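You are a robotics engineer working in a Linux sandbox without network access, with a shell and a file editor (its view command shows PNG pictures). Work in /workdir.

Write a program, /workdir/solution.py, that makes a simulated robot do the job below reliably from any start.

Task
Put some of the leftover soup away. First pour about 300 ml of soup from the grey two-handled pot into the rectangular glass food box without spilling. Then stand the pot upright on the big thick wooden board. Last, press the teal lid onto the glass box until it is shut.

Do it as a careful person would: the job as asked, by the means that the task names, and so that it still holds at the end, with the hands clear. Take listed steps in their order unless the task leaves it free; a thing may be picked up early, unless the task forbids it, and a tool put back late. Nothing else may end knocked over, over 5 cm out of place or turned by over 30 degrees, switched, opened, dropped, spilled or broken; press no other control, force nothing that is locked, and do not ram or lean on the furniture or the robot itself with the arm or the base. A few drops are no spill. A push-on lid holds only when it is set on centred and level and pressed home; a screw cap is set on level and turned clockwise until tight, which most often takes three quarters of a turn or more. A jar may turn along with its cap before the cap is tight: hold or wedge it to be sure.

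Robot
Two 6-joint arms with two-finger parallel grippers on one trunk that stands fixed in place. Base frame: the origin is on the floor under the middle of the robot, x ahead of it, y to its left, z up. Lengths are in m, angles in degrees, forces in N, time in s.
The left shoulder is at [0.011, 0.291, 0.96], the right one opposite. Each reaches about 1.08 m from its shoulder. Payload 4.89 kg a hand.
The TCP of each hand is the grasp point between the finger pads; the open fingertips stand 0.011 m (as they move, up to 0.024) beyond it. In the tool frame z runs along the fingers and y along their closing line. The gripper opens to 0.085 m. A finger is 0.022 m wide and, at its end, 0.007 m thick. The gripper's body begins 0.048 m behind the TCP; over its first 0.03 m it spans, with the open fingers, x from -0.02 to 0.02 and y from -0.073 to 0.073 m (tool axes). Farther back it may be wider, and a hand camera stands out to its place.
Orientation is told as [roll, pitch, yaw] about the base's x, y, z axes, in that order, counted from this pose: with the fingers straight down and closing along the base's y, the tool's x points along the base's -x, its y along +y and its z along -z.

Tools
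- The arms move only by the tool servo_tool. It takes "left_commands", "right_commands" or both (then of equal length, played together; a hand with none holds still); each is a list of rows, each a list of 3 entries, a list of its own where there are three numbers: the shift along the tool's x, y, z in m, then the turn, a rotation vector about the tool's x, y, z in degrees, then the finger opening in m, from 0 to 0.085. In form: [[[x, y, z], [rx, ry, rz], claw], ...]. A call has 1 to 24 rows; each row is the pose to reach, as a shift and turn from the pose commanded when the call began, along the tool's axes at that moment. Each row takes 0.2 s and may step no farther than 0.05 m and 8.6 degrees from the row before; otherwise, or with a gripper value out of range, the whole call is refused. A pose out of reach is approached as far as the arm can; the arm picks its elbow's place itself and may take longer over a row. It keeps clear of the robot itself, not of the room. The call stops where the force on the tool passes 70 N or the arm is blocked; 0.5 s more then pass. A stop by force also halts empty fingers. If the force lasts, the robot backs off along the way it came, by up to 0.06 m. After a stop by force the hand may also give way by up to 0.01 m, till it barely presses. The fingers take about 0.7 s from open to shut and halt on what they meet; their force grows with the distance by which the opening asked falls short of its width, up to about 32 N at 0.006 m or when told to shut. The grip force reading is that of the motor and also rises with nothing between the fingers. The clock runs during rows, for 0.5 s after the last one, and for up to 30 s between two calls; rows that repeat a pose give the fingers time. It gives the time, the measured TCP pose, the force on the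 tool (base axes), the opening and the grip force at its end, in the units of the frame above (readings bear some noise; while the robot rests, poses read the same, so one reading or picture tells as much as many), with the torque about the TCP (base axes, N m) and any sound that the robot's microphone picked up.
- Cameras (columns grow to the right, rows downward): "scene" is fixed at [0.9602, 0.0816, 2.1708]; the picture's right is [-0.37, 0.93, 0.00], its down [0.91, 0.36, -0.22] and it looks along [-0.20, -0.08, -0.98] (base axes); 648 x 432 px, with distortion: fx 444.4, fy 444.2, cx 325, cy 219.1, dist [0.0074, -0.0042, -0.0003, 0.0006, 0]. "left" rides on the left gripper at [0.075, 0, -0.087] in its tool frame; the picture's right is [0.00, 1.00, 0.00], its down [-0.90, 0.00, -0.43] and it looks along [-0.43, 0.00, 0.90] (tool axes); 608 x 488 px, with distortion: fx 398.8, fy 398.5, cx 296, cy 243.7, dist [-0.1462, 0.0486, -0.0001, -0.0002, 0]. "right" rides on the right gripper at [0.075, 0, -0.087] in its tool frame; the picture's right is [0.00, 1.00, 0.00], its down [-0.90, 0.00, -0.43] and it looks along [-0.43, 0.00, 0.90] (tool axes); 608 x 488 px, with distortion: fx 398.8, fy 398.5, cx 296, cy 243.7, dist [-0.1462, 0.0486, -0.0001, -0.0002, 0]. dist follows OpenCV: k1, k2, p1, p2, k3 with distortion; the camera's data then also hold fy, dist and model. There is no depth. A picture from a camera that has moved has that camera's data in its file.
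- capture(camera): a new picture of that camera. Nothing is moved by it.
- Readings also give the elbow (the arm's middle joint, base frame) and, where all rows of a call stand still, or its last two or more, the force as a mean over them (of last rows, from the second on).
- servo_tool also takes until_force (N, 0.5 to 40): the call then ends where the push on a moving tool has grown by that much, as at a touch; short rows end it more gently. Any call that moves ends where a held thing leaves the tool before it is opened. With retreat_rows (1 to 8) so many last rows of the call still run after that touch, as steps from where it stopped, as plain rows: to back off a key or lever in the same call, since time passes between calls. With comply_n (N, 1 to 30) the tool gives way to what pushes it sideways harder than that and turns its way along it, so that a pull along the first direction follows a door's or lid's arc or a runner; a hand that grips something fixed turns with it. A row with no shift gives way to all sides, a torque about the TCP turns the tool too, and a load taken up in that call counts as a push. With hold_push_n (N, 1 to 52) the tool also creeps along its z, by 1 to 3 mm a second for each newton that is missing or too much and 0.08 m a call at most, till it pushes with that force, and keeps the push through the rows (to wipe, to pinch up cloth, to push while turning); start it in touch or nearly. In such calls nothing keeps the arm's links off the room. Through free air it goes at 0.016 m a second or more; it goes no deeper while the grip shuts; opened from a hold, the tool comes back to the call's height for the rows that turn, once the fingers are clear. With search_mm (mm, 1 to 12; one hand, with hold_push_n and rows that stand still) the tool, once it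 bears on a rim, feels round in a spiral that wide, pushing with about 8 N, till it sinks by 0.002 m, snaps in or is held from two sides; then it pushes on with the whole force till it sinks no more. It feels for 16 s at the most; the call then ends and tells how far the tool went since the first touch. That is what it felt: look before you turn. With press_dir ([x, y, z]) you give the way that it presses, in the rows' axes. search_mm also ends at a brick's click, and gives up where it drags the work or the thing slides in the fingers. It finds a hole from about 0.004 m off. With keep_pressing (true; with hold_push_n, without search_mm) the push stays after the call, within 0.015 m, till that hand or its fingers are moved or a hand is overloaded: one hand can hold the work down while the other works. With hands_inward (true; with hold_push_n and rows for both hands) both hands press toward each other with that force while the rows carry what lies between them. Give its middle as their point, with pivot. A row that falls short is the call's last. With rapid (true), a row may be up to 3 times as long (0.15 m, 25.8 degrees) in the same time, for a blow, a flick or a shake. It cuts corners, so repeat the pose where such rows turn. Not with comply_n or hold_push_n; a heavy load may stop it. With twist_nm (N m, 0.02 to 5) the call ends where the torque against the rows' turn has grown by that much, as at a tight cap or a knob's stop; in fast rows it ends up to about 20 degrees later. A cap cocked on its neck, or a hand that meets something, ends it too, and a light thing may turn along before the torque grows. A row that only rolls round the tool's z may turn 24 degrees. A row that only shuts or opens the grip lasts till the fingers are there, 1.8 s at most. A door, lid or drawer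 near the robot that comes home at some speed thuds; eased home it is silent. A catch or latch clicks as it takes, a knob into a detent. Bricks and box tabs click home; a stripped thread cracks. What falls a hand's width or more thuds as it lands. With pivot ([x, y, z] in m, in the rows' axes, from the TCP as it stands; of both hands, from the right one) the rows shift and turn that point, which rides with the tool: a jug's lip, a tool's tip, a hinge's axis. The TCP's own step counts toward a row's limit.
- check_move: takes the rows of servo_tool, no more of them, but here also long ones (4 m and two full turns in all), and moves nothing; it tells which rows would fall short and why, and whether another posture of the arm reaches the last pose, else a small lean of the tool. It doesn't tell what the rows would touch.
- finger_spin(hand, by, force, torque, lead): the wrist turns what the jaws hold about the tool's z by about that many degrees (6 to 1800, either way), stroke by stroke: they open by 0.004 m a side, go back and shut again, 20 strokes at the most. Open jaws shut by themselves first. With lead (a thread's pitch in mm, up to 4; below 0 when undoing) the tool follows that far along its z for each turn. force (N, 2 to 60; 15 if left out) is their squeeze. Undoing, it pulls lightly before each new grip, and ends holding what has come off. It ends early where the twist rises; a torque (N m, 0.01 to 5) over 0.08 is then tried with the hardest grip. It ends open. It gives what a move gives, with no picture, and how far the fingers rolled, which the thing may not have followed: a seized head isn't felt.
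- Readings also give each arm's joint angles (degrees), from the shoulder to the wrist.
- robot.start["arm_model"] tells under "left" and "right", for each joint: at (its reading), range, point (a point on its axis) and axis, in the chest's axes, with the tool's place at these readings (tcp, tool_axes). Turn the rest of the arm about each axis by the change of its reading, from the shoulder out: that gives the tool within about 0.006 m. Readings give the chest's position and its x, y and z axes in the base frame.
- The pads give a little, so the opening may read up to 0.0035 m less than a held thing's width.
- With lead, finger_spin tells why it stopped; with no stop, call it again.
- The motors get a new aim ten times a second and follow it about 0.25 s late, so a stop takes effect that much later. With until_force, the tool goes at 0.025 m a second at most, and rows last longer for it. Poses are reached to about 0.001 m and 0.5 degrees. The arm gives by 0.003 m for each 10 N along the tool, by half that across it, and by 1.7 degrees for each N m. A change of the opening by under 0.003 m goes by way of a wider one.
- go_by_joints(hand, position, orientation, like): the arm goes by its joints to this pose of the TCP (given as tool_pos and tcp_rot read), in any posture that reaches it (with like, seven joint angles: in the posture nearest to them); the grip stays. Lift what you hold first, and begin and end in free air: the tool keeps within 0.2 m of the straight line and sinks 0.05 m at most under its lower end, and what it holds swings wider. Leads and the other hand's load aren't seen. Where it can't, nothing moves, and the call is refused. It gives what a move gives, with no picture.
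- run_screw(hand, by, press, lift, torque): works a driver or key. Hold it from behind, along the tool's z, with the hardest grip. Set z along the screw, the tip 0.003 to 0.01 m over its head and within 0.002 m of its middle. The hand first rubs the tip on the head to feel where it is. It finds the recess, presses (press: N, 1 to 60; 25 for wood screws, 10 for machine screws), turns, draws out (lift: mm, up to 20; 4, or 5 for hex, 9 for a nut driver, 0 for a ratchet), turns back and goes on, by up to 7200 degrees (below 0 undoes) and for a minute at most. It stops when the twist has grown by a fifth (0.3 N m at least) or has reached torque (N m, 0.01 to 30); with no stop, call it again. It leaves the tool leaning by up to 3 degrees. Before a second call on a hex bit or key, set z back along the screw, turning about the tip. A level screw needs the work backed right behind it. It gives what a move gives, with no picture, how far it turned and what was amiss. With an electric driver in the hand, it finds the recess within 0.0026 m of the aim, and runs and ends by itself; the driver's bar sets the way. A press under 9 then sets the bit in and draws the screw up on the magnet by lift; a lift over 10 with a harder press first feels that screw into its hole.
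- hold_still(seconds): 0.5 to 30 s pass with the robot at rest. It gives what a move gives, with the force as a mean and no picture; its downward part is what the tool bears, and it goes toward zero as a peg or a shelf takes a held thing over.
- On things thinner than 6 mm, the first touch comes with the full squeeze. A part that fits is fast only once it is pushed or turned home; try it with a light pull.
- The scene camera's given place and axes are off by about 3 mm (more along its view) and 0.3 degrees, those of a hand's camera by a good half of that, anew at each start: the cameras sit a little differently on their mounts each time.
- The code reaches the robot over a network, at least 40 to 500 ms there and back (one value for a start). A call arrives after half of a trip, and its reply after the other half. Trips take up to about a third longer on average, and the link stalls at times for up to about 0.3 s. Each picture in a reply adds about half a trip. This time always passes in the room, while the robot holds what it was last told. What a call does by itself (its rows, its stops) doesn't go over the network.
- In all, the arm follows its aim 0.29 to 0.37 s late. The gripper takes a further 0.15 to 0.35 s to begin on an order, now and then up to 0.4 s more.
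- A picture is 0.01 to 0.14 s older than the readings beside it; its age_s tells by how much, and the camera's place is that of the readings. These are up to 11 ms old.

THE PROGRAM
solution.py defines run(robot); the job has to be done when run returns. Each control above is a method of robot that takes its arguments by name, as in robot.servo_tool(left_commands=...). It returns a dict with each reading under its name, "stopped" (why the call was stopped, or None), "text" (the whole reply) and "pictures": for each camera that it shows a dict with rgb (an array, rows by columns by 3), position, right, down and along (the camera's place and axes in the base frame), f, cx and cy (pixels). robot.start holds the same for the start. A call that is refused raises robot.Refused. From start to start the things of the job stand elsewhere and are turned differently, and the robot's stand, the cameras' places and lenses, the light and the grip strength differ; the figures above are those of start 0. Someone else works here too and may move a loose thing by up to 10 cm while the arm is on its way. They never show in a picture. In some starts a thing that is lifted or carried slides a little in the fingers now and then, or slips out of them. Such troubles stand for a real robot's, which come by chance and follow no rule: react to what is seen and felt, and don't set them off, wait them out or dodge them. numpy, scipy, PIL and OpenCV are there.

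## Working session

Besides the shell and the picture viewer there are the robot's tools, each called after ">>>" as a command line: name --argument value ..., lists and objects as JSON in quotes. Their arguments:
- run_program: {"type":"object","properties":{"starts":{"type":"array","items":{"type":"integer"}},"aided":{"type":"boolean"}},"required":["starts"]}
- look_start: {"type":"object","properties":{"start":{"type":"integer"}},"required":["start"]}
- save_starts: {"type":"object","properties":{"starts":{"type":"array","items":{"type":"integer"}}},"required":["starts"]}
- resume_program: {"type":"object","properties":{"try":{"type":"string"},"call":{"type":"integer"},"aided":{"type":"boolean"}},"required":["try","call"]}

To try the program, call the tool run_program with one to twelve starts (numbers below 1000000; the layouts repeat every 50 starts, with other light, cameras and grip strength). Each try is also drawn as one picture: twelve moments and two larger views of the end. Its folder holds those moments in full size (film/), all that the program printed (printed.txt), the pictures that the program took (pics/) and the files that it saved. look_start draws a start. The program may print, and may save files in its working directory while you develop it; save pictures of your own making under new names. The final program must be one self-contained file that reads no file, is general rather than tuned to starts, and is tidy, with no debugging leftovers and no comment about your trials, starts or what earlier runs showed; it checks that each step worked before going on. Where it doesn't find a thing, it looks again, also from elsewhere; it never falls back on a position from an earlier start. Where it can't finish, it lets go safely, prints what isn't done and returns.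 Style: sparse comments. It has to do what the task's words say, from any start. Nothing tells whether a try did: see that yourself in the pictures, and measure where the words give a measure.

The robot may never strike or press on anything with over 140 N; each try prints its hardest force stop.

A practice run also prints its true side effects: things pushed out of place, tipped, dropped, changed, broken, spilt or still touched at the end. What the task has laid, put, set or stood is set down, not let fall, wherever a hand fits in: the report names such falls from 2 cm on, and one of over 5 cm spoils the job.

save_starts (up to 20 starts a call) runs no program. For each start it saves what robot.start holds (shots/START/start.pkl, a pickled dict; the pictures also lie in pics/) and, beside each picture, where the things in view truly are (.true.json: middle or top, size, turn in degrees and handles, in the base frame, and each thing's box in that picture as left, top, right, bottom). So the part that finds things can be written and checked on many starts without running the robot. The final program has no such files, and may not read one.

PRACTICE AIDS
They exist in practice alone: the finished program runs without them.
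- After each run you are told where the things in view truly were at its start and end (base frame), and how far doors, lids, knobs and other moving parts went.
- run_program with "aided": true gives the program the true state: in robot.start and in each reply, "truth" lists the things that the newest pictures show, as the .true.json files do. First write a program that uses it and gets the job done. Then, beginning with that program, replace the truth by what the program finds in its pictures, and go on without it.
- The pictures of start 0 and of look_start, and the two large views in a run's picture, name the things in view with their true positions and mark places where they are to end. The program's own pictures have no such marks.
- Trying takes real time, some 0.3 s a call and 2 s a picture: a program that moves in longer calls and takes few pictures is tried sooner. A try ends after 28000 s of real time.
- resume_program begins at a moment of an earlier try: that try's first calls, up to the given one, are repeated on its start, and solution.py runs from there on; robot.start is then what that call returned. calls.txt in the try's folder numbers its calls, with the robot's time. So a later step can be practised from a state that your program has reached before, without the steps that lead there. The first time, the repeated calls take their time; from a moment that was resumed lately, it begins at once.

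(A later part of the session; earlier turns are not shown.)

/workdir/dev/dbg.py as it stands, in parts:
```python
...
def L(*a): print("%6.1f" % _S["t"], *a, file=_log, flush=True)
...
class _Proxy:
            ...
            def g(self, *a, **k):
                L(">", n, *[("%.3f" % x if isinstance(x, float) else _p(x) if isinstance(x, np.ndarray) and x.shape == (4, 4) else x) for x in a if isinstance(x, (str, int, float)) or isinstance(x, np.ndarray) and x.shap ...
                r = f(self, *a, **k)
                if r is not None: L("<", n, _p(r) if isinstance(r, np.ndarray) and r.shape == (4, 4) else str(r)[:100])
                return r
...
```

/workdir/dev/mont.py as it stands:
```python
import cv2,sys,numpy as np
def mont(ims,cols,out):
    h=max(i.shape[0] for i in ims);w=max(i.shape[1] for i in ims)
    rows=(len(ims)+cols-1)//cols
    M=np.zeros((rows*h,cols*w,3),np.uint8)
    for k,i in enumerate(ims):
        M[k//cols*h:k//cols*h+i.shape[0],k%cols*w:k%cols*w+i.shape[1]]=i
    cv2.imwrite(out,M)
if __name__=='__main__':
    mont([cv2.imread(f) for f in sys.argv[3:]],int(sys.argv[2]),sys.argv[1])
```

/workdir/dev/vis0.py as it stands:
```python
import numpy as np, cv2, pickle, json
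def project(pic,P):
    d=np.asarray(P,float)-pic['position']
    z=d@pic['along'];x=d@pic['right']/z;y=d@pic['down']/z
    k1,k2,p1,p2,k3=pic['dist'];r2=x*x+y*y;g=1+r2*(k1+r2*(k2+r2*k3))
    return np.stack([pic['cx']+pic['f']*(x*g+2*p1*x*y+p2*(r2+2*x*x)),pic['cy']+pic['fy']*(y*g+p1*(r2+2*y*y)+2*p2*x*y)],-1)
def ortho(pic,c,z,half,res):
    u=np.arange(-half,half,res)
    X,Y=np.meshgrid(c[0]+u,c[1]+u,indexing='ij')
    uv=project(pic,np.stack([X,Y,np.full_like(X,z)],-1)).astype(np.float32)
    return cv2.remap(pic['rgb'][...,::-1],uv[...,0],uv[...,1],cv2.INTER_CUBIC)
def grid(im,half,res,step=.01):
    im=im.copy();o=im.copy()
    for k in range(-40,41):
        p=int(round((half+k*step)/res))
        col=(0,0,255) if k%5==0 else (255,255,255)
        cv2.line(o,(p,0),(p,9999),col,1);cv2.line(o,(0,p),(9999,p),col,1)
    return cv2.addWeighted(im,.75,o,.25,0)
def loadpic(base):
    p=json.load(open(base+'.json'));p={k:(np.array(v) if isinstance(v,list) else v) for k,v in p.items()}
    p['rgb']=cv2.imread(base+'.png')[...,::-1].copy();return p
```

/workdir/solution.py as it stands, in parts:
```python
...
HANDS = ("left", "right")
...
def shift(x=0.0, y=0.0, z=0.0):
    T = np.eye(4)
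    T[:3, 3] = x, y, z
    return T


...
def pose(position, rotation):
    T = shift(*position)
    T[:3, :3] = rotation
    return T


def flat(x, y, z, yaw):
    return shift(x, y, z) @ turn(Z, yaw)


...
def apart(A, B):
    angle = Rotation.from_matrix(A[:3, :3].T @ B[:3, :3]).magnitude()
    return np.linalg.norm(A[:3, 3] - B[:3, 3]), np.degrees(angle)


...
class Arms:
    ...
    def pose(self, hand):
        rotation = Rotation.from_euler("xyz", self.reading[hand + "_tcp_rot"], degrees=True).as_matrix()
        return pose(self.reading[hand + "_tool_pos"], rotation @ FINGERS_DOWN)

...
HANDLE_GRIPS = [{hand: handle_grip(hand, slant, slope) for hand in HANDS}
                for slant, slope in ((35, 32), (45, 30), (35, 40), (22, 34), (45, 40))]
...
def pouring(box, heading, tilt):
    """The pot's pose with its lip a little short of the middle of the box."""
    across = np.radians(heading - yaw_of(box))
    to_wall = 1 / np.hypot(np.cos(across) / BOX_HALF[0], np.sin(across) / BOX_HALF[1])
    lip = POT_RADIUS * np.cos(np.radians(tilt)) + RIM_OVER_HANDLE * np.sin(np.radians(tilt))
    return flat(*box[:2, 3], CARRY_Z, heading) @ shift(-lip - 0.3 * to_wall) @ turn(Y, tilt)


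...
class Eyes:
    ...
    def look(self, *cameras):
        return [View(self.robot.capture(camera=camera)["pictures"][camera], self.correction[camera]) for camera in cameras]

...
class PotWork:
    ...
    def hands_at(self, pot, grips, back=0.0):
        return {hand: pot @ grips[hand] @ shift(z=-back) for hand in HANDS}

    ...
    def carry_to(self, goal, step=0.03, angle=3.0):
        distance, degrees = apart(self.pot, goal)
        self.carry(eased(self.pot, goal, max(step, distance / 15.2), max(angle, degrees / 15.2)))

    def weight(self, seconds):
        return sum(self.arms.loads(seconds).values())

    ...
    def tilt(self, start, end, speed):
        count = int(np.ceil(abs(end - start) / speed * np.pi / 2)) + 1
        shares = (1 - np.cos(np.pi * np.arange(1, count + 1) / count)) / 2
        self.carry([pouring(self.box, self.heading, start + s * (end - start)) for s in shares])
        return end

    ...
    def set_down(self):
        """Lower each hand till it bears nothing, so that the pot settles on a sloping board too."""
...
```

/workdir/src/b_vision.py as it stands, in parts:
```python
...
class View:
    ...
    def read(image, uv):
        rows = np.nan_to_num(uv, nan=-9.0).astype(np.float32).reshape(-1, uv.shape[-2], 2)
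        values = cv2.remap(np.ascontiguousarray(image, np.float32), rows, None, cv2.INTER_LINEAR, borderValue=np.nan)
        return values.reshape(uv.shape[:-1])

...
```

```bash
cd /workdir && cut -c1-260 runs/011_start3/log.txt | grep -v '^ *[0-9.]* > weight' | head -150 | awk 'NR<62 || /tilt|weight|TRUTH|spot|set_down|let_go|stopped/' 
```

```text
   0.0    TRUTH enamel pot [0.758, -0.08, 0.969] 180.0 tilt 0 [0.92, 1.018]
   0.0    TRUTH glass food box [0.921, 0.199, 0.95] 67.0 tilt 0 [0.92, 0.979]
   0.0    TRUTH pastry board [0.958, -0.446, 0.92] 180.0 tilt 0 [0.9, 0.94]
   0.0 > survey
   2.7   #1 servo l [0.5697, 0.2504, 1.351] [0.1, -4.8, -0.1] F[0.5, -0.3, 0.1] M[-0.02, 0.02, 0.01] w0.0850/0 
   5.4   #2 servo r [0.5713, -0.2496, 1.3488] [0.0, -4.8, 0.1] F[0.8, 0.1, -0.5] M[0.02, 0.01, -0.01] w0.0852/0 
   5.4   spot pot (0.7553 -0.0787 1.0080 90.2) err -2.7 1.3 0.2 [0.33 0.56]
   5.4   spot glass box (0.9185 0.1985 0.9790 66.7) err -2.5 -0.5 -0.3 [0.28 0.11 0.24]
   5.4   spot board (0.9533 -0.4407 0.9450 0.2) err -4.7 5.3 0.2 [0.07 0.3  0.29]
   5.4   plan_drag 0.028 left (0.7553 -0.0787 1.0080 -89.8) -> (0.7171 0.0045 1.0080 40.0) [ 0.     0.012 -0.031 -0.035 -0.002]
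   5.4 > drag left
  12.0   #6 servo r [0.3996, -0.3605, 1.2685] [0.2, -0.2, -0.1] F[0.6, 0.1, 0.0] M[0.01, 0.04, 0.01] w0.0852/0 
  16.7   #7 servo l [0.5971, -0.0801, 1.1621] [9.9, 0.0, -89.9] F[-0.1, -0.1, -0.5] M[-0.01, 0.03, -0.03] w0.0303/0 
  18.6   #8 servo l [0.5972, -0.0783, 1.0724] [10.0, -0.1, -89.8] F[1.1, -0.3, 1.3] M[0.03, -0.01, -0.01] w0.0303/0 
  18.6 > is_still_there
  18.6   spot pot (0.7560 -0.0790 1.0080 89.8) err -2.0 1.0 -0.2 [0.16 0.6 ]
  18.6 < is_still_there True
  23.9   #11 servo l [0.5972, -0.0798, 1.0117] [9.9, -0.1, -89.9] F[0.0, 0.6, 0.2] M[0.02, -0.02, -0.01] w0.0303/0 
  25.6   #12 servo l [0.599, -0.0797, 1.0121] [10.1, -0.1, -89.7] F[3.28, -0.16, 0.26] M[0.14, 0.05, 0.14] w0.0119/21 
  31.5   #13 servo l [0.6011, 0.0362, 1.0124] [10.2, -0.4, -120.5] F[2.2, -5.1, 0.5] M[-0.2, 0.06, 0.13] w0.0119/21 
  35.8   #14 servo l [0.6182, 0.1224, 1.012] [10.5, 0.0, -140.0] F[6.8, -8.4, -0.3] M[-0.1, -0.02, 0.06] w0.0119/21 
  37.9   #15 servo l [0.6182, 0.1224, 1.0119] [10.5, 0.0, -140.0] F[0.18, -0.23, 0.06] M[0.04, 0.01, 0.05] w0.0304/0 
  40.0   #16 servo l [0.6145, 0.125, 1.0519] [10.0, 0.2, -140.0] F[-0.6, 0.7, 0.2] M[0.02, 0.02, 0.03] w0.0304/0 
  41.9   #17 servo l [0.6152, 0.1257, 1.1623] [10.0, 0.2, -140.0] F[-0.9, -0.3, 0.1] M[-0.01, 0.01, -0.01] w0.0304/0 
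  41.9 > survey
  47.8   #18 servo l [0.5716, 0.2449, 1.3409] [0.5, -5.7, -7.1] F[0.1, -1.1, 0.3] M[0.01, -0.02, 0.01] w0.0851/0 
  49.7   #19 servo l [0.5703, 0.2508, 1.35] [-0.2, -4.9, -0.1] F[0.4, -0.1, -0.1] M[0.05, -0.01, 0.01] w0.0851/0 
  52.4   #20 servo r [0.5698, -0.2491, 1.3491] [-0.1, -4.8, 0.2] F[0.6, -0.1, 0.0] M[-0.02, 0.0, -0.02] w0.0852/0 
  52.4    TRUTH enamel pot [0.718, -0.001, 0.969] 129.0 tilt 0 [0.92, 1.018]
  52.4   spot pot (0.7153 0.0003 1.0080 39.1) err -2.7 1.3 0.1 [0.55 0.57]
  52.4   spot glass box (0.9183 0.1985 0.9790 67.0) err -2.7 -0.5 -0.0 [0.29 0.08 0.24]
  52.4   spot board (0.9530 -0.4412 0.9450 0.6) err -5.0 4.8 0.6 [0.07 0.22 0.28]
  52.4 > grasp
  60.7   #24 servo l [0.5571, 0.1219, 1.1486] [-67.9, -20.8, 79.9] F[-0.1, 0.1, -0.3] M[0.03, 0.01, -0.01] w0.0305/0 
  64.6   #25 servo r [0.8018, -0.1808, 1.1496] [67.6, -20.8, -1.7] F[0.4, -0.9, 1.1] M[-0.04, -0.01, -0.02] w0.0306/0 
  67.0   #26 servo l [0.5577, 0.1217, 1.0306] [-67.9, -20.8, 79.9] F[-0.5, -1.5, -0.3] M[0.0, 0.01, 0.02] w0.0305/0 r [0.8029, -0.1808, 1.029] [67.6, -20.8, -1.7] F[-0.1, 0.2, 0.2] M[0.03, -0.01, -0.02] w0.0306/0 
  67.0 > is_still_there
  67.0    TRUTH box lid [0.62, 0.4, 0.925] 180.0 tilt 0 [0.92, 0.929]
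  67.0   spot pot (0.7163 0.0000 1.0080 40.4) err -1.7 1.0 1.4 [0.17 0.15 0.6 ]
  67.0 < is_still_there True
  73.2   #30 servo l [0.6122, 0.1204, 1.0086] [-67.9, -20.8, 79.9] F[-0.1, -0.2, -0.2] M[-0.01, 0.04, -0.01] w0.0305/0 r [0.8119, -0.1245, 1.0078] [67.6, -20.8, -1.7] F[-0.8, 0.7, -0.3] M[-0.01, 0.04, 0.0] w0.0306/0 
  75.1   #31 servo l [0.6125, 0.1201, 1.0094] [-67.8, -20.6, 80.0] F[0.97, -0.91, 2.05] M[-0.13, 0.12, 0.04] w0.0117/21 r [0.8119, -0.1251, 1.0068] [67.3, -20.5, -1.8] F[0.45, -0.68, -0.2] M[-0.09, 0.11, -0.18] w0.0120/20 
  75.1 < grasp True
  75.1 > pour
  79.8   #32 servo l [0.612, 0.1196, 1.1356] [-67.6, -20.7, 79.9] F[-1.0, 1.3, -16.0] M[-0.06, 0.13, 0.01] w0.0117/21 r [0.8128, -0.1248, 1.1356] [67.8, -20.6, -1.8] F[1.8, -1.5, -14.8] M[0.15, 0.04, -0.04] w0.0114/21 
  79.8 > hover_over_box
  85.8   #33 servo l [0.7864, 0.3691, 1.1359] [-67.7, -20.8, 35.9] F[-0.3, 1.6, -15.5] M[0.09, 0.12, 0.04] w0.0117/20 r [0.7595, 0.0534, 1.1346] [67.6, -20.8, -46.0] F[-0.7, -2.8, -15.7] M[0.0, -0.02, -0.12] w0.0114/21 
  85.8    TRUTH enamel pot [0.779, 0.208, 1.096] 85.0 tilt 1 [1.045, 1.147]
  85.8   spot glass box (0.9163 0.2008 0.9790 68.5) err -4.7 1.8 1.5 [0.2]
 117.9   #35 hold_ l [0.7869, 0.3689, 1.136] [-67.6, -20.8, 35.8] F[-0.16, 2.43, -15.87] M[0.09, 0.18, 0.02] w0.0117/21 r [0.7599, 0.0532, 1.1346] [67.7, -20.8, -46.0] F[0.16, -2.43, -15.69] M[0.02, -0.12, -0.16] w0.0114/21 
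 117.9 < weight 31.56
 117.9 > tilt 0 30 2.500
 123.1   #36 servo l [0.7985, 0.3689, 1.1376] [-48.7, 2.3, 32.6] F[0.2, 4.7, -15.9] M[0.03, 0.01, 0.0] w0.0117/20 r [0.771, 0.0532, 1.1368] [48.9, 2.3, -42.8] F[-1.0, -4.2, -15.7] M[0.08, -0.29, 0.08] w0.0114/21 
 123.1 < tilt 30
 123.1 > tilt 30 34.000 0.600
 126.6   #37 servo l [0.803, 0.368, 1.1381] [-46.5, 5.4, 32.7] F[-0.2, 3.0, -16.7] M[0.01, -0.04, -0.17] w0.0117/21 r [0.7747, 0.0522, 1.1377] [46.6, 5.3, -43.1] F[-0.3, -2.5, -16.0] M[0.16, -0.32, 0.07] w0.0114/22 
 126.6 < tilt 34.0
 129.6   #38 hold_ l [0.803, 0.3681, 1.1383] [-46.5, 5.4, 32.7] F[-0.07, 2.57, -16.03] M[-0.02, -0.05, -0.19] w0.0117/20 r [0.7747, 0.0522, 1.1378] [46.6, 5.3, -43.1] F[0.12, -2.63, -15.52] M[0.1, -0.35, 0.07] w0.0114/21 
 129.6 < weight 31.55
 136.5   #39 hold_ l [0.803, 0.3681, 1.1384] [-46.5, 5.4, 32.7] F[-0.09, 2.6, -16.05] M[0.0, -0.05, -0.12] w0.0117/20 r [0.7747, 0.0522, 1.1377] [46.6, 5.3, -43.1] F[0.0, -2.6, -15.59] M[0.15, -0.33, 0.05] w0.0114/21 
 136.5 < weight 31.64
 136.5 > tilt 34.000 38.000 0.600
 140.0 < tilt 38.0
 143.0 < weight 31.83
 149.9 < weight 31.57
 149.9 > tilt 38.000 42.000 0.600
 153.4 < tilt 42.0
 156.4 < weight 31.51
 163.3 < weight 31.479999999999997
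 163.3 > tilt 42.000 46.000 0.600
 166.9 < tilt 46.0
 169.9 < weight 31.490000000000002
 176.8 < weight 31.520000000000003
 176.8 > tilt 46.000 50.000 0.600
 180.3 < tilt 50.0
 183.3 < weight 30.41
 190.2 < weight 30.47
 190.2 > tilt 50.000 54.000 0.600
 193.7 < tilt 54.0
 196.7 < weight 29.83
 203.7 < weight 29.54
 203.7 > tilt 54.000 57.430 0.600
 206.8 < tilt 57.43
 209.7 < weight 29.07
 230.7 < weight 28.81
 230.7 > tilt 57.430 58.305 0.600
 232.6 < tilt 58.305
 235.5 < weight 28.54
 256.5 < weight 28.66
 256.5 > tilt 58.305 59.005 0.600
 258.2 < tilt 59.005
 261.2 < weight 28.310000000000002
 282.2 < weight 28.490000000000002
 282.2 > tilt 59.005 0 4.500
 287.7 < tilt 0
 318.6 < weight 28.520000000000003
 327.9    TRUTH enamel pot [0.906, -0.425, 1.035] 110.0 tilt 1 [0.983, 1.086]
 327.9   spot board (0.9555 -0.4435 0.9450 0.1) err -2.5 2.5 0.1 [0.26]
 327.9 > set_down
 332.8   #69 servo l [0.8428, -0.2762, 1.0294] [-67.8, -20.6, 60.9] F[-0.8, 5.1, -10.5] M[-0.16, 0.22, 0.1] w0.0118/20 r [0.9527, -0.5749, 1.03] [67.3, -20.7, -20.8] F[-0.5, -3.2, -14.7] M[-0.06, 0.14, 0.15] w0.0116/21 {'stopped': "stopped in row 13 (left hand
 352.1 > let_go
```

View /workdir/runs/011_start3/film.png

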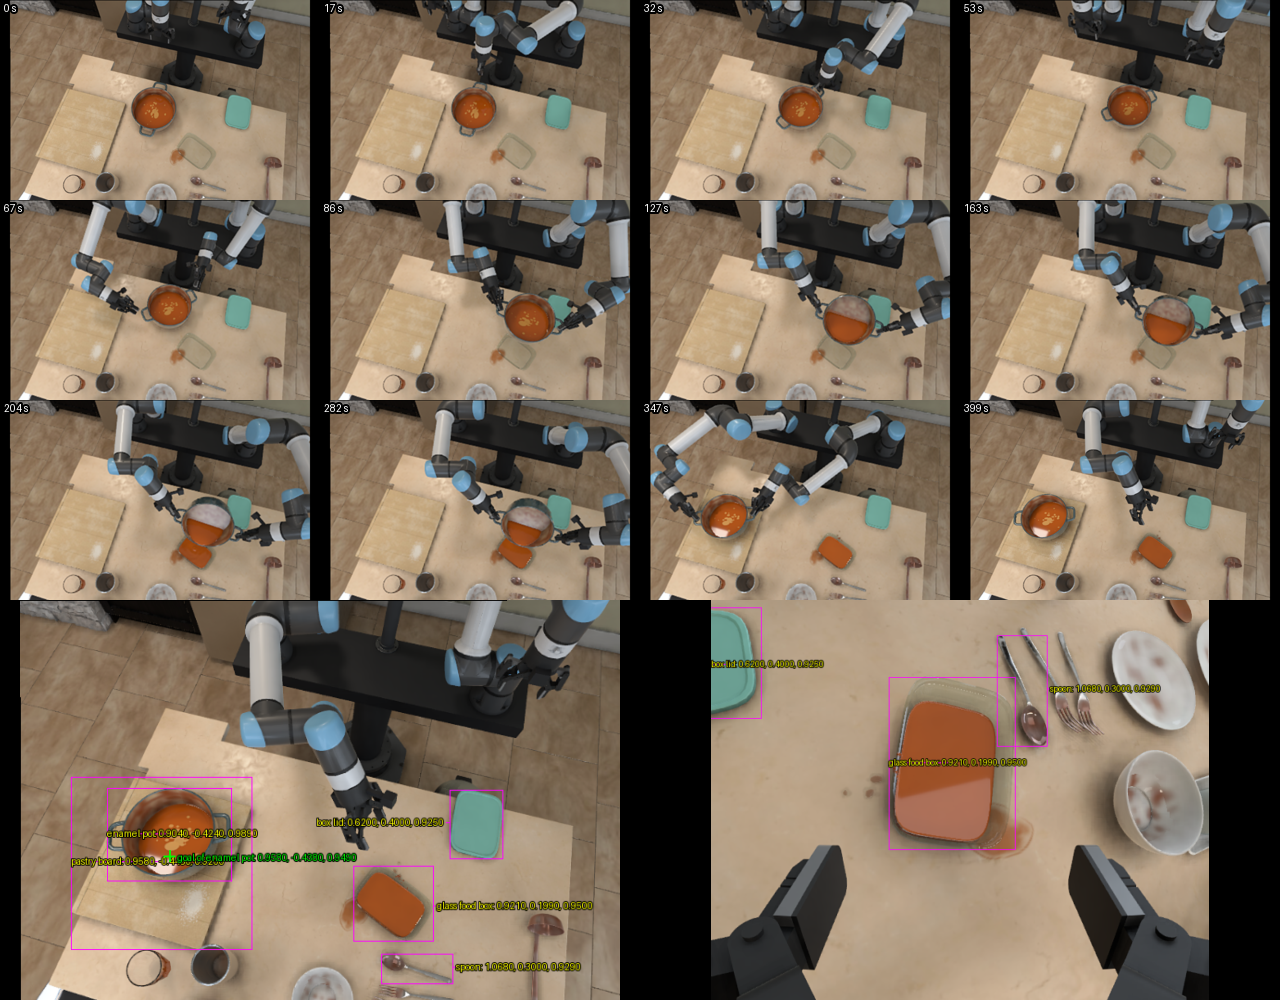

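```bash
cd /workdir && ls runs/011_start3/*.pkl runs/011_start2/*.pkl | tail -30 | tr '\n' ' '; python3 - <<'E'
import pickle,cv2,numpy as np,glob
exec(open('dev/mont.py').read().split("if __name__")[0]);exec(open('dev/vis0.py').read())
ims=[]
for s in (3,2):
    fs=sorted(glob.glob(f'runs/011_start{s}/c*.pkl'))[-3:]
    for f in (fs[0],fs[2]):
        d=pickle.load(open(f,'rb'));b=d['truth']['glass food box']['centre']
        ims.append(grid(ortho(d['pic'],b,.92,.18,.0008),.18,.0008,.05))
ims.append(grid(ortho(loadpic('runs/006_start1/pics/088_scene'),[.844,.289],.92,.18,.0008),.18,.0008,.05))
ims.append(cv2.resize(cv2.imread('runs/006_start1/pics/079_left.png'),(560,450))[:,:450])
mont(ims,3,'dev/m.png')
E
grep -A40 '> set_down' runs/011_start2/log.txt | cut -c1-250 | head -40
```

```text
runs/011_start2/c005_scene.pkl runs/011_start2/c009_left.pkl runs/011_start2/c010_scene.pkl runs/011_start2/c021_left.pkl runs/011_start2/c022_right.pkl runs/011_start2/c023_scene.pkl runs/011_start2/c027_left.pkl runs/011_start2/c028_right.pkl runs/011_start2/c029_scene.pkl runs/011_start2/c034_scene.pkl runs/011_start2/c068_scene.pkl runs/011_start2/c097_left.pkl runs/011_start2/c098_scene.pkl runs/011_start2/c101_right.pkl runs/011_start3/c003_left.pkl runs/011_start3/c004_right.pkl runs/011_start3/c005_scene.pkl runs/011_start3/c009_left.pkl runs/011_start3/c010_scene.pkl runs/011_start3/c021_left.pkl runs/011_start3/c022_right.pkl runs/011_start3/c023_scene.pkl runs/011_start3/c027_left.pkl runs/011_start3/c028_right.pkl runs/011_start3/c029_scene.pkl runs/011_start3/c034_scene.pkl runs/011_start3/c068_scene.pkl runs/011_start3/c091_left.pkl runs/011_start3/c092_scene.pkl runs/011_start3/c096_right.pkl  312.5 > set_down
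 316.4   #69 servo l [0.7994, -0.2542, 1.043] [-62.6, -17.3, 40.9] F[-1.4, 2.5, -14.3] M[-0.05, 0.05, -0.06] w0.0118/34 r [0.8552, -0.5709, 1.0449] [62.8, -17.1, -20.8] F[2.1, -1.9, -14.0] M[0.05, 0.05, -0.16] w0.0115/34 {'stopped': "stopped in row 1
 318.2   #70 hold_ l [0.7996, -0.254, 1.0433] [-62.4, -17.8, 40.7] F[-0.71, 5.48, -13.61] M[0.03, -0.02, 0.06] w0.0118/34 r [0.8552, -0.5708, 1.045] [62.9, -17.4, -20.9] F[0.51, -5.09, -13.51] M[-0.01, 0.19, 0.06] w0.0115/34 
 319.6   #71 servo l [0.8004, -0.2537, 1.0424] [-62.4, -17.6, 40.6] F[-1.5, 7.5, -11.3] M[-0.06, 0.04, 0.11] w0.0118/35 r [0.8554, -0.5706, 1.0451] [62.8, -17.5, -21.0] F[0.5, -6.9, -7.9] M[-0.06, 0.35, -0.09] w0.0115/34 
 321.4   #72 hold_ l [0.8005, -0.2538, 1.0425] [-62.4, -17.7, 40.6] F[-0.95, 6.7, -11.51] M[0.01, 0.18, 0.03] w0.0118/34 r [0.8552, -0.5707, 1.0451] [62.8, -17.6, -21.1] F[2.13, -4.47, -6.33] M[-0.04, 0.23, -0.04] w0.0115/34 
 322.7   #73 servo l [0.7997, -0.2536, 1.0412] [-62.5, -17.5, 40.8] F[0.5, 5.4, -8.8] M[-0.06, 0.31, 0.11] w0.0118/34 r [0.8556, -0.5703, 1.0456] [62.7, -17.6, -20.9] F[2.3, -1.3, 2.1] M[-0.11, 0.25, 0.1] w0.0115/34 
 324.4   #74 hold_ l [0.7997, -0.2536, 1.041] [-62.5, -17.5, 40.8] F[0.47, 5.66, -8.83] M[-0.03, 0.4, 0.07] w0.0118/34 r [0.8556, -0.5702, 1.0455] [62.8, -17.6, -21.0] F[2.78, -1.69, 2.03] M[-0.05, 0.25, 0.06] w0.0115/34 
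 325.7   #75 servo l [0.7999, -0.2533, 1.04] [-62.6, -17.4, 40.8] F[0.1, 7.2, -7.8] M[-0.08, 0.31, 0.15] w0.0118/33 r [0.8556, -0.5699, 1.0458] [62.6, -17.6, -21.0] F[1.8, -0.8, 2.1] M[-0.12, 0.23, -0.1] w0.0115/34 
 327.6   #76 hold_ l [0.7997, -0.2534, 1.04] [-62.6, -17.4, 40.8] F[-0.58, 6.9, -7.76] M[-0.1, 0.3, 0.19] w0.0118/34 r [0.8556, -0.57, 1.0458] [62.7, -17.6, -21.0] F[2.3, -1.75, 1.98] M[-0.1, 0.19, -0.4] w0.0115/33 
 328.8   #77 servo l [0.7998, -0.2529, 1.0383] [-62.7, -17.6, 40.7] F[-0.9, 10.8, -8.2] M[-0.06, 0.17, 0.0] w0.0118/34 r [0.8548, -0.5696, 1.0458] [62.7, -17.8, -21.2] F[7.2, -3.0, 1.8] M[-0.11, 0.12, -0.4] w0.0115/33 
 330.7   #78 hold_ l [0.7998, -0.253, 1.0379] [-62.6, -17.6, 40.7] F[-0.63, 9.86, -7.62] M[-0.04, 0.34, 0.02] w0.0118/34 r [0.8546, -0.5696, 1.0459] [62.8, -17.7, -21.2] F[5.13, -2.63, 1.84] M[-0.07, 0.14, 0.04] w0.0115/34 
 332.1   #79 servo l [0.7995, -0.2525, 1.036] [-62.6, -17.4, 40.8] F[0.5, 7.7, -7.2] M[-0.16, 0.42, 0.06] w0.0118/34 r [0.8552, -0.5688, 1.0462] [62.6, -17.6, -21.0] F[0.6, -1.3, 1.5] M[-0.15, 0.24, -0.01] w0.0115/34 
 333.9   #80 hold_ l [0.7999, -0.2527, 1.0361] [-62.6, -17.4, 40.7] F[-0.86, 9.13, -7.49] M[-0.09, 0.36, 0.1] w0.0118/34 r [0.8551, -0.569, 1.0462] [62.7, -17.5, -21.1] F[2.69, -2.15, 2.09] M[-0.09, 0.28, -0.18] w0.0115/34 
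 335.1   #81 servo l [0.8004, -0.2525, 1.0347] [-62.6, -17.3, 40.7] F[-1.3, 9.2, -6.2] M[-0.14, 0.39, 0.11] w0.0118/34 r [0.8552, -0.5686, 1.0465] [62.5, -17.5, -21.2] F[2.8, -1.9, 2.3] M[-0.16, 0.26, -0.33] w0.0115/34 
 336.9   #82 hold_ l [0.8005, -0.2525, 1.0345] [-62.5, -17.4, 40.8] F[-0.99, 9.98, -6.9] M[-0.07, 0.49, 0.07] w0.0118/33 r [0.8551, -0.5686, 1.0465] [62.7, -17.4, -21.3] F[3.0, -1.3, 1.96] M[-0.07, 0.25, -0.02] w0.0115/34 
 338.2   #83 servo l [0.8002, -0.2527, 1.0342] [-62.6, -17.4, 40.9] F[1.5, 6.2, -2.0] M[-0.09, 0.31, 0.22] w0.0118/34 r [0.8551, -0.5687, 1.0466] [62.7, -17.4, -21.1] F[4.6, 0.4, -0.2] M[-0.11, 0.3, -0.51] w0.0115/34 
 339.9   #84 hold_ l [0.8, -0.2529, 1.0342] [-62.7, -17.5, 41.0] F[1.62, 6.96, -2.58] M[0.07, 0.28, 0.38] w0.0118/33 r [0.8549, -0.5689, 1.0466] [62.7, -17.3, -21.1] F[2.26, 1.06, 0.43] M[-0.11, 0.22, -0.11] w0.0115/34 
 341.2   #85 servo l [0.8, -0.253, 1.0342] [-62.7, -17.5, 41.0] F[1.6, 7.1, -3.5] M[-0.05, 0.55, 0.22] w0.0118/34 r [0.8548, -0.569, 1.0466] [62.7, -17.3, -21.1] F[-1.7, 1.6, 0.8] M[-0.08, 0.21, -0.13] w0.0115/34 
 343.1   #86 hold_ l [0.7996, -0.253, 1.0342] [-62.7, -17.5, 41.0] F[1.51, 6.24, -2.64] M[-0.06, 0.21, 0.4] w0.0118/34 r [0.8547, -0.5691, 1.0466] [62.7, -17.3, -21.1] F[1.28, 0.84, 0.94] M[-0.02, 0.41, -0.06] w0.0115/34 
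 344.3   #87 servo l [0.7996, -0.2531, 1.0342] [-62.7, -17.5, 41.1] F[1.3, 10.4, -1.8] M[-0.12, 0.38, 0.14] w0.0118/34 r [0.8547, -0.5692, 1.0466] [62.7, -17.3, -21.1] F[3.1, -2.4, 0.3] M[-0.05, 0.34, -0.23] w0.0115/34 
 346.2   #88 hold_ l [0.7997, -0.2532, 1.0342] [-62.7, -17.5, 41.1] F[0.43, 9.54, -1.29] M[-0.07, 0.32, 0.26] w0.0118/34 r [0.8542, -0.5696, 1.0468] [62.7, -17.4, -21.2] F[3.02, -2.95, 0.02] M[-0.07, 0.36, -0.33] w0.0115/34 
 346.2 > let_go
 348.5   #89 servo l [0.7995, -0.2576, 1.025] [-62.7, -17.5, 40.6] F[0.02, 1.58, 0.12] M[0.0, 0.0, 0.01] w0.0305/0 r [0.8544, -0.5682, 1.0434] [63.1, -17.6, -20.8] F[0.43, -0.92, -0.1] M[0.01, 0.02, -0.02] w0.0302/0 
 350.6   #90 servo l [0.7661, -0.228, 1.0464] [-62.7, -17.5, 40.6] F[0.4, 0.3, -0.3] M[-0.02, -0.01, -0.05] w0.0305/0 r [0.8328, -0.6074, 1.0654] [63.1, -17.6, -20.8] F[-0.3, 0.5, 1.3] M[0.0, -0.02, 0.01] w0.0302/0 
 352.3   #91 servo l [0.7636, -0.2282, 1.1563] [-62.7, -17.5, 40.5] F[-0.6, -0.6, 0.0] M[0.02, -0.02, 0.0] w0.0305/0 r [0.8303, -0.6068, 1.1752] [63.1, -17.5, -20.8] F[0.2, -0.2, -0.5] M[0.02, 0.01, 0.01] w0.0302/0 
 353.5   #92 servo l [0.7639, -0.2284, 1.1604] [-62.7, -17.5, 40.6] F[0.5, 0.6, -0.7] M[-0.04, 0.04, 0.03] w0.0305/0 
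 359.2   #93 servo l [0.4036, 0.3553, 1.2669] [-0.3, -0.5, -0.1] F[0.1, 0.6, 0.0] M[0.01, 0.0, 0.03] w0.0305/0 
 360.4   #94 servo l [0.4024, 0.3579, 1.2667] [-0.3, -0.5, -0.1] F[0.3, 0.1, -0.3] M[-0.03, 0.04, 0.01] w0.0305/0 
 364.9   #95 servo r [0.398, -0.3559, 1.2646] [-0.1, -0.7, 0.0] F[0.0, 0.0, 0.9] M[-0.01, 0.0, -0.01] w0.0302/0 
 368.2   #96 servo l [0.6792, 0.189, 1.239] [0.2, 2.3, -20.5] F[-0.8, 0.0, 0.8] M[-0.02, -0.04, 0.03] w0.0853/0 
 368.2    TRUTH enamel pot [0.832, -0.416, 1.0] 100.0 tilt 3 [0.94, 1.059]
 372.4   #99 servo l [0.4041, 0.3588, 1.267] [-0.1, -0.5, -0.2] F[0.5, 0.3, 0.5] M[0.02, 0.0, 0.02] w0.0853/0 
 377.3   #100 servo r [0.6442, 0.0968, 1.2118] [11.7, 28.5, -91.7] F[0.4, -0.2, -0.8] M[-0.03, -0.01, 0.01] w0.0852/0 
 377.3 end, real 1483 s
```

View /workdir/dev/m.png

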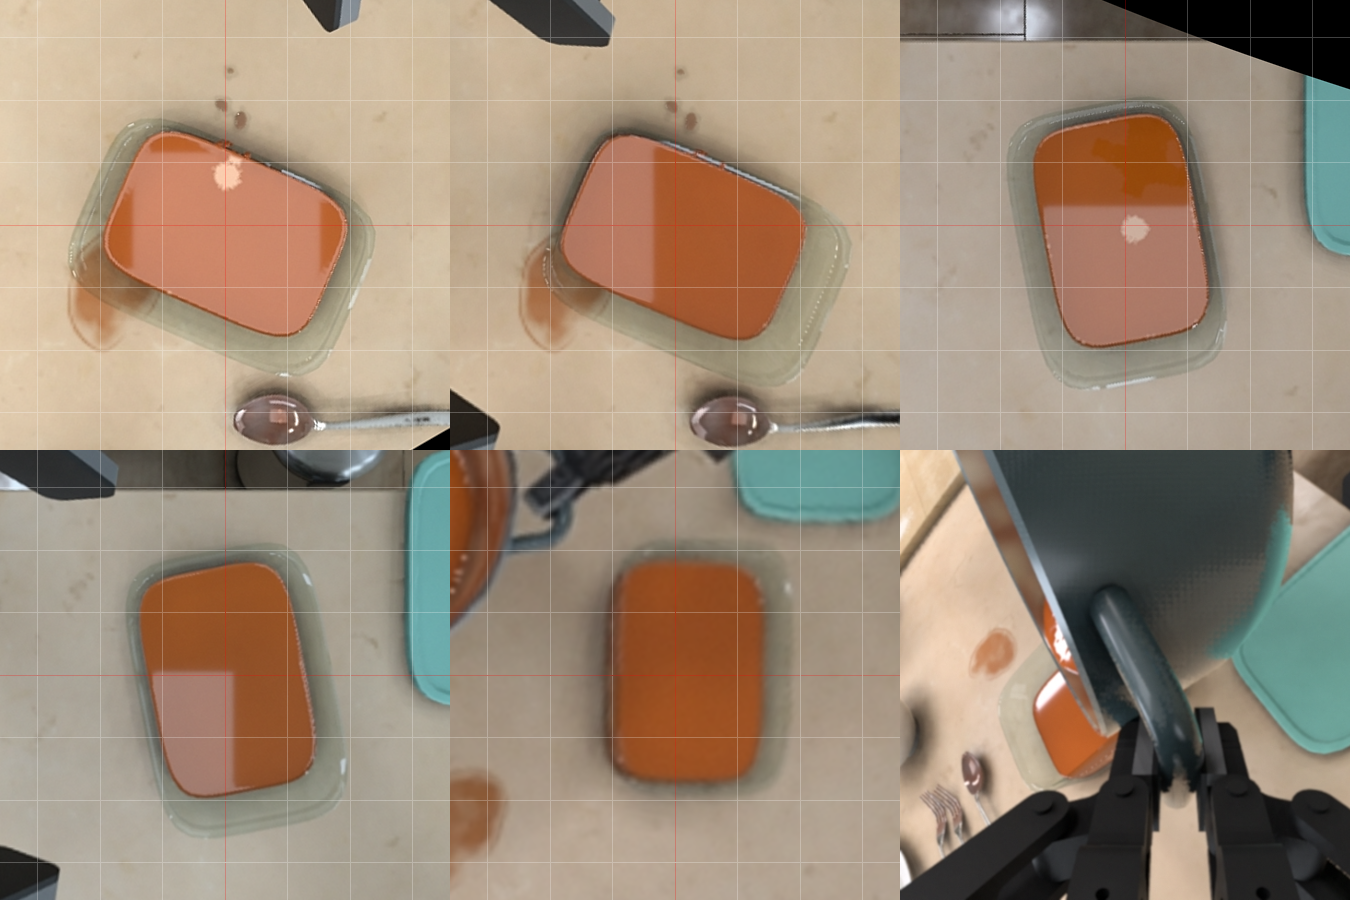

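```bash
cd /workdir; tail -1 runs/011_start3/log.txt; ls -la --time-style=full-iso runs/011_start3/*.pkl runs/011_start2/*.pkl | awk '{print $7,$9}' | cut -c1-8,19-; tail -3 runs/011_start3/calls.txt; grep -E 'TRUTH|spot|< weight|> tilt|plan' runs/011_start2/log.txt | cut -c1-150
```

```text
 398.4 end, real 1620 s
16:31:32 runs/011_start2/c003_left.pkl
16:31:34 runs/011_start2/c004_right.pkl
16:31:36 runs/011_start2/c005_scene.pkl
16:31:55 runs/011_start2/c009_left.pkl
16:31:57 runs/011_start2/c010_scene.pkl
16:32:52 runs/011_start2/c021_left.pkl
16:32:54 runs/011_start2/c022_right.pkl
16:32:55 runs/011_start2/c023_scene.pkl
16:33:17 runs/011_start2/c027_left.pkl
16:33:20 runs/011_start2/c028_right.pkl
16:33:22 runs/011_start2/c029_scene.pkl
16:33:57 runs/011_start2/c034_scene.pkl
16:54:13 runs/011_start2/c068_scene.pkl
16:55:50 runs/011_start2/c097_left.pkl
16:55:52 runs/011_start2/c098_scene.pkl
16:56:06 runs/011_start2/c101_right.pkl
16:31:35 runs/011_start3/c003_left.pkl
16:31:38 runs/011_start3/c004_right.pkl
16:31:40 runs/011_start3/c005_scene.pkl
16:31:59 runs/011_start3/c009_left.pkl
16:32:02 runs/011_start3/c010_scene.pkl
16:32:59 runs/011_start3/c021_left.pkl
16:33:01 runs/011_start3/c022_right.pkl
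16:33:03 runs/011_start3/c023_scene.pkl
16:33:27 runs/011_start3/c027_left.pkl
16:33:30 runs/011_start3/c028_right.pkl
16:33:33 runs/011_start3/c029_scene.pkl
16:34:10 runs/011_start3/c034_scene.pkl
16:55:42 runs/011_start3/c068_scene.pkl
16:57:51 runs/011_start3/c091_left.pkl
16:57:53 runs/011_start3/c092_scene.pkl
16:58:24 runs/011_start3/c096_right.pkl
94 392.9 s servo_tool
95 398.4 s servo_tool
96 398.8 s capture
   0.0    TRUTH enamel pot [0.689, -0.08, 0.969] -180.0 tilt 0 [0.92, 1.018]
   0.0    TRUTH glass food box [0.699, 0.185, 0.95] 11.0 tilt 0 [0.92, 0.979]
   0.0    TRUTH pastry board [0.851, -0.414, 0.93] 179.0 tilt 3 [0.9, 0.961]
   0.0    TRUTH box lid [0.62, 0.4, 0.925] -180.0 tilt 0 [0.92, 0.929]
   4.5   spot pot (0.6888 -0.0787 1.0080 89.9) err -0.2 1.3 -0.1 [0.39 0.6 ]
   4.5   spot glass box (0.6990 0.1848 0.9790 11.1) err 0.0 -0.2 0.1 [0.44 0.19 0.32]
   4.5   spot board (0.8523 -0.4107 0.9450 0.4) err 1.3 3.3 1.4 [0.02 0.28 0.2 ]
   4.5   plan_drag 0.021 left (0.6888 -0.0787 1.0080 89.9) -> (0.7277 -0.0597 1.0080 40.0) [0.012 0.012 0.012 0.012 0.012]
  15.9   spot pot (0.6880 -0.0790 1.0080 90.0) err -1.0 1.0 0.0 [0.15 0.62]
  47.3    TRUTH enamel pot [0.724, -0.059, 0.969] 130.0 tilt 0 [0.92, 1.018]
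  47.3   spot pot (0.7233 -0.0585 1.0080 39.6) err -0.7 0.5 -0.4 [0.42 0.59]
  47.3   spot glass box (0.6988 0.1845 0.9790 11.3) err -0.2 -0.5 0.3 [0.45 0.12 0.3 ]
  47.3   spot board (0.8518 -0.4120 0.9450 0.5) err 0.8 2.0 1.5 [0.   0.27 0.2 ]
  60.3   spot pot (0.7238 -0.0587 1.0080 40.2) err -0.2 0.3 0.2 [0.24 0.2  0.65]
  76.9    TRUTH enamel pot [0.55, 0.181, 1.094] 90.0 tilt 1 [1.043, 1.146]
  76.9   spot glass box (0.6975 0.1858 0.9790 11.1) err -1.5 0.8 0.1 [0.22]
 108.6 < weight 31.54
 108.6 > tilt 0 30 2.500
 113.5 > tilt 30 34.000 0.600
 119.6 < weight 31.71
 126.4 < weight 31.57
 126.4 > tilt 34.000 38.000 0.600
 132.5 < weight 31.44
 139.2 < weight 31.64
 139.2 > tilt 38.000 42.000 0.600
 145.3 < weight 31.380000000000003
 152.1 < weight 31.52
 152.1 > tilt 42.000 46.000 0.600
 158.2 < weight 31.4
 165.0 < weight 31.53
 165.0 > tilt 46.000 50.000 0.600
 171.1 < weight 30.39
 177.8 < weight 30.33
 177.8 > tilt 50.000 54.000 0.600
 183.8 < weight 29.53
 190.7 < weight 29.36
 190.7 > tilt 54.000 56.870 0.600
 196.1 < weight 29.060000000000002
 217.0 < weight 28.82
 217.0 > tilt 56.870 57.850 0.600
 221.5 < weight 28.77
 242.3 < weight 28.65
 242.3 > tilt 57.850 58.550 0.600
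 246.5 < weight 28.5
 267.3 < weight 28.47
 267.3 > tilt 58.550 0 4.500
 303.3 < weight 28.450000000000003
 312.5    TRUTH enamel pot [0.834, -0.416, 1.033] 100.0 tilt 1 [0.981, 1.085]
 312.5   spot board (0.8485 -0.4112 0.9450 179.2) err -2.5 2.8 0.2 [0.28]
 368.2    TRUTH enamel pot [0.832, -0.416, 1.0] 100.0 tilt 3 [0.94, 1.059]
```

```bash
cd /workdir && ls -la --time-style=full-iso runs/010_start*/sl.pkl | awk '{print $7,$9}' | cut -c1-8,19- | sort; cat > dev/x1.py <<'E'


def run(robot):
    import time
    arms = Arms(robot); eyes = Eyes(robot, arms); w = PotWork(arms, eyes)
    arms.reading.update(robot.hold_still(seconds=0.5))
    arms.opening = dict.fromkeys(HANDS, 0.0)
    w.grips = HANDLE_GRIPS[2]
    w.box = flat(0.699, 0.185, 0.979, 11) ; w.heading = 0
    w.pot = arms.aim["left"] @ np.linalg.inv(w.grips["left"])
    w.box = shift(0.039) @ w.box
    w.carry_to(pouring(w.box, 0, 0))
    def T(): L("real", round(time.time() - t0))
    t0 = time.time()
    full = w.weight(8); T()
    a = w.tilt(0, 42, 3); T()
    w.weight(3); T()
    a = w.tilt(a, 51, 0.9); T()
    eyes.look("left", "right")
    w.weight(1); eyes.look("left"); w.weight(3); T()
    a = w.tilt(a, 58.5, 1.5)
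    eyes.look("left"); w.weight(1); w.weight(2); T()
    a = w.tilt(a, 0, 4.5); T()
    print(full - w.weight(8)); T()
    w.carry_to(shift(0.1, -0.35) @ w.pot); eyes.look("scene"); T()
    w.set_down() if False else None
    eyes.look("left")
E
cat src/[a-f]_*.py dev/x1.py dev/dbg.py > solution.py; grep -n '#3[1-5]' runs/011_start2/log.txt | cut -c1-200
```

```text
16:09:05 runs/010_start16/sl.pkl
16:09:06 runs/010_start27/sl.pkl
16:09:07 runs/010_start17/sl.pkl
16:09:07 runs/010_start34/sl.pkl
16:09:59 runs/010_start15/sl.pkl
16:09:59 runs/010_start26/sl.pkl
16:09:59 runs/010_start36/sl.pkl
16:09:59 runs/010_start5/sl.pkl
16:10:51 runs/010_start19/sl.pkl
16:10:51 runs/010_start24/sl.pkl
16:10:51 runs/010_start3/sl.pkl
16:10:52 runs/010_start13/sl.pkl
42:  67.2   #31 servo l [0.6204, 0.0602, 1.0082] [-62.7, -17.7, 70.3] F[0.5, -0.81, 1.35] M[0.0, 0.1, -0.01] w0.0118/34 r [0.8201, -0.183, 1.0074] [62.9, -17.4, 8.9] F[-0.01, -0.66, -0.2] M[-0.21, 0.1
45:  71.8   #32 servo l [0.6196, 0.061, 1.1334] [-62.5, -17.9, 70.4] F[2.5, -0.2, -16.3] M[0.09, 0.07, 0.15] w0.0118/34 r [0.8208, -0.1814, 1.1342] [63.1, -17.4, 9.3] F[-2.2, 0.6, -15.1] M[0.06, 0.09,
47:  76.9   #33 servo l [0.5453, 0.346, 1.136] [-62.1, -17.9, 30.7] F[-0.9, 9.8, -15.9] M[0.03, 0.21, 0.08] w0.0118/34 r [0.5454, 0.0244, 1.1348] [62.9, -17.6, -31.3] F[0.8, -10.1, -15.7] M[-0.02, -0.
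51: 108.6   #35 hold_ l [0.5453, 0.346, 1.1359] [-62.0, -18.0, 30.7] F[-0.38, 8.96, -15.97] M[0.19, 0.22, -0.07] w0.0118/33 r [0.5452, 0.0245, 1.1349] [62.9, -17.5, -31.0] F[0.35, -9.01, -15.57] M[-0.
```

>>> resume_program --try "011_start2" --call 34 --aided true

```text
start 2: the program crashed; ended at 79 s after 2 calls; force stops 0; side effects: pot is still touched; picture: runs/012_start2/film.png
truly, at the start (base frame, m): enamel pot middle [0.689, -0.08, 0.969], turned -180.0 degrees; glass food box middle [0.699, 0.185, 0.95], turned 11.0 degrees; pastry board middle [0.851, -0.414, 0.93], turned 179.0 degrees; box lid middle [0.62, 0.4, 0.925], turned -180.0 degrees
truly, at the end (base frame, m): enamel pot middle [0.55, 0.181, 1.094], turned 90.0 degrees; glass food box middle [0.699, 0.185, 0.95], turned 11.0 degrees; pastry board middle [0.851, -0.414, 0.93], turned 179.0 degrees; box lid middle [0.62, 0.4, 0.925], turned -180.0 degrees
Traceback (most recent call last):
  File "solution.py", line 876, in run
    try: _run(_Proxy(robot))
         ~~~~^^^^^^^^^^^^^^^
  File "solution.py", line 801, in run
    w.carry_to(pouring(w.box, 0, 0))
    ~~~~~~~~~~^^^^^^^^^^^^^^^^^^^^^^
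  File "solution.py", line 734, in carry_to
    self.carry(eased(self.pot, goal, max(step, distance / 15.2), max(angle, degrees / 15.2)))
    ~~~~~~~~~~^^^^^^^^^^^^^^^^^^^^^^^^^^^^^^^^^^^^^^^^^^^^^^^^^^^^^^^^^^^^^^^^^^^^^^^^^^^^^^^
  File "solution.py", line 725, in carry
    arrived = self.arms.follow({hand: [pot @ self.grips[hand] for pot in pots] for hand in HANDS})
  File "solution.py", line 380, in follow
    reply = self.robot.servo_tool(**commands, **options)
  File "solution.py", line 840, in call
    try: r = getattr(s.r, name)(**kw)
             ~~~~~~~~~~~~~~~~~~^^^^^^
Refused: row 1 steps farther than a row can; nothing moved
```

```bash
cd /workdir && python3 - <<'E'
s=open('dev/x1.py').read()
s=s.replace("w.grips = HANDLE_GRIPS[2]","w.grips = min(HANDLE_GRIPS, key=lambda g: apart(arms.aim['left'] @ np.linalg.inv(g['left']), arms.aim['right'] @ np.linalg.inv(g['right']))[1])")
s=s.replace('''w.pot = arms.aim["left"] @ np.linalg.inv(w.grips["left"])''','''w.pot = pouring(flat(0.6988, 0.1845, 0.979, 11), 0, 0); arms.aim = w.hands_at(w.pot, w.grips); print([apart(arms.aim[h], arms.pose(h)) for h in HANDS])''')
open('dev/x1.py','w').write(s)
E
cat src/[a-f]_*.py dev/x1.py dev/dbg.py > solution.py
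```

```text
(no output)
```

>>> resume_program --try "011_start2" --call 34 --aided true

```text
start 2: the program ran to its end; ended at 137 s after 20 calls; force stops 0; side effects: pot is still touched; picture: runs/013_start2/film.png
truly, at the start (base frame, m): enamel pot middle [0.689, -0.08, 0.969], turned -180.0 degrees; glass food box middle [0.699, 0.185, 0.95], turned 11.0 degrees; pastry board middle [0.851, -0.414, 0.93], turned 179.0 degrees; box lid middle [0.62, 0.4, 0.925], turned -180.0 degrees
truly, at the end (base frame, m): enamel pot middle [0.69, -0.169, 1.094], turned 90.0 degrees; glass food box middle [0.699, 0.185, 0.95], turned 11.0 degrees; pastry board middle [0.851, -0.414, 0.93], turned 179.0 degrees
[(np.float64(0.0036713152373774234), np.float64(0.8538760195173726)), (np.float64(0.0022093690964448236), np.float64(0.5049069345029609))]
3.0199999999999996
```

```bash
cd /workdir; grep -E 'real|< weight|> tilt|TRUTH' runs/013_start2/log.txt | cut -c1-120; python3 - <<'E'
import pickle,cv2,numpy as np,glob
exec(open('dev/mont.py').read().split("if __name__")[0]);exec(open('dev/vis0.py').read())
ims=[]
for f in sorted(glob.glob('runs/013_start2/c*.pkl')):
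    d=pickle.load(open(f,'rb'));print(f)
    ims.append(d['pic']['rgb'][...,::-1] if 'scene' not in f else grid(ortho(d['pic'],[.699,.185],.92,.19,.0008),.19,.0008,.05))
mont(ims,3,'dev/m.png')
E
```

```text
   0.0    TRUTH enamel pot [0.55, 0.181, 1.094] 90.0 tilt 1 [1.043, 1.146]
   0.0    TRUTH glass food box [0.699, 0.185, 0.95] 11.0 tilt 0 [0.92, 0.979]
   0.0    TRUTH pastry board [0.851, -0.414, 0.93] 179.0 tilt 3 [0.9, 0.961]
   0.0    TRUTH box lid [0.62, 0.4, 0.925] -180.0 tilt 0 [0.92, 0.929]
  89.0 < weight 31.58
  89.0 real 20
  89.0 > tilt 0 42 3
  94.4 real 119
  98.3 < weight 31.39
  98.3 real 197
  98.3 > tilt 42 51 0.900
 102.6 real 379
 102.6    TRUTH enamel pot [0.595, 0.182, 1.108] 91.0 tilt 49 [0.984, 1.233]
 105.2 < weight 30.16
 109.3 < weight 30.15
 109.3 real 772
 109.3 > tilt 51 58.500 1.500
 112.1    TRUTH enamel pot [0.605, 0.182, 1.113] 91.0 tilt 56 [0.984, 1.242]
 114.3 < weight 29.07
 117.0 < weight 28.72
 117.0 real 1231
 117.0 > tilt 58.500 0 4.500
 122.3 real 1429
 131.1 < weight 28.56
 131.1 real 1449
 135.9    TRUTH enamel pot [0.69, -0.169, 1.094] 90.0 tilt 1 [1.043, 1.146]
 135.9 real 1466
 135.9 end, real 1477 s
runs/013_start2/c007_left.pkl
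runs/013_start2/c008_right.pkl
runs/013_start2/c010_left.pkl
runs/013_start2/c013_left.pkl
runs/013_start2/c019_scene.pkl
runs/013_start2/c020_left.pkl
```

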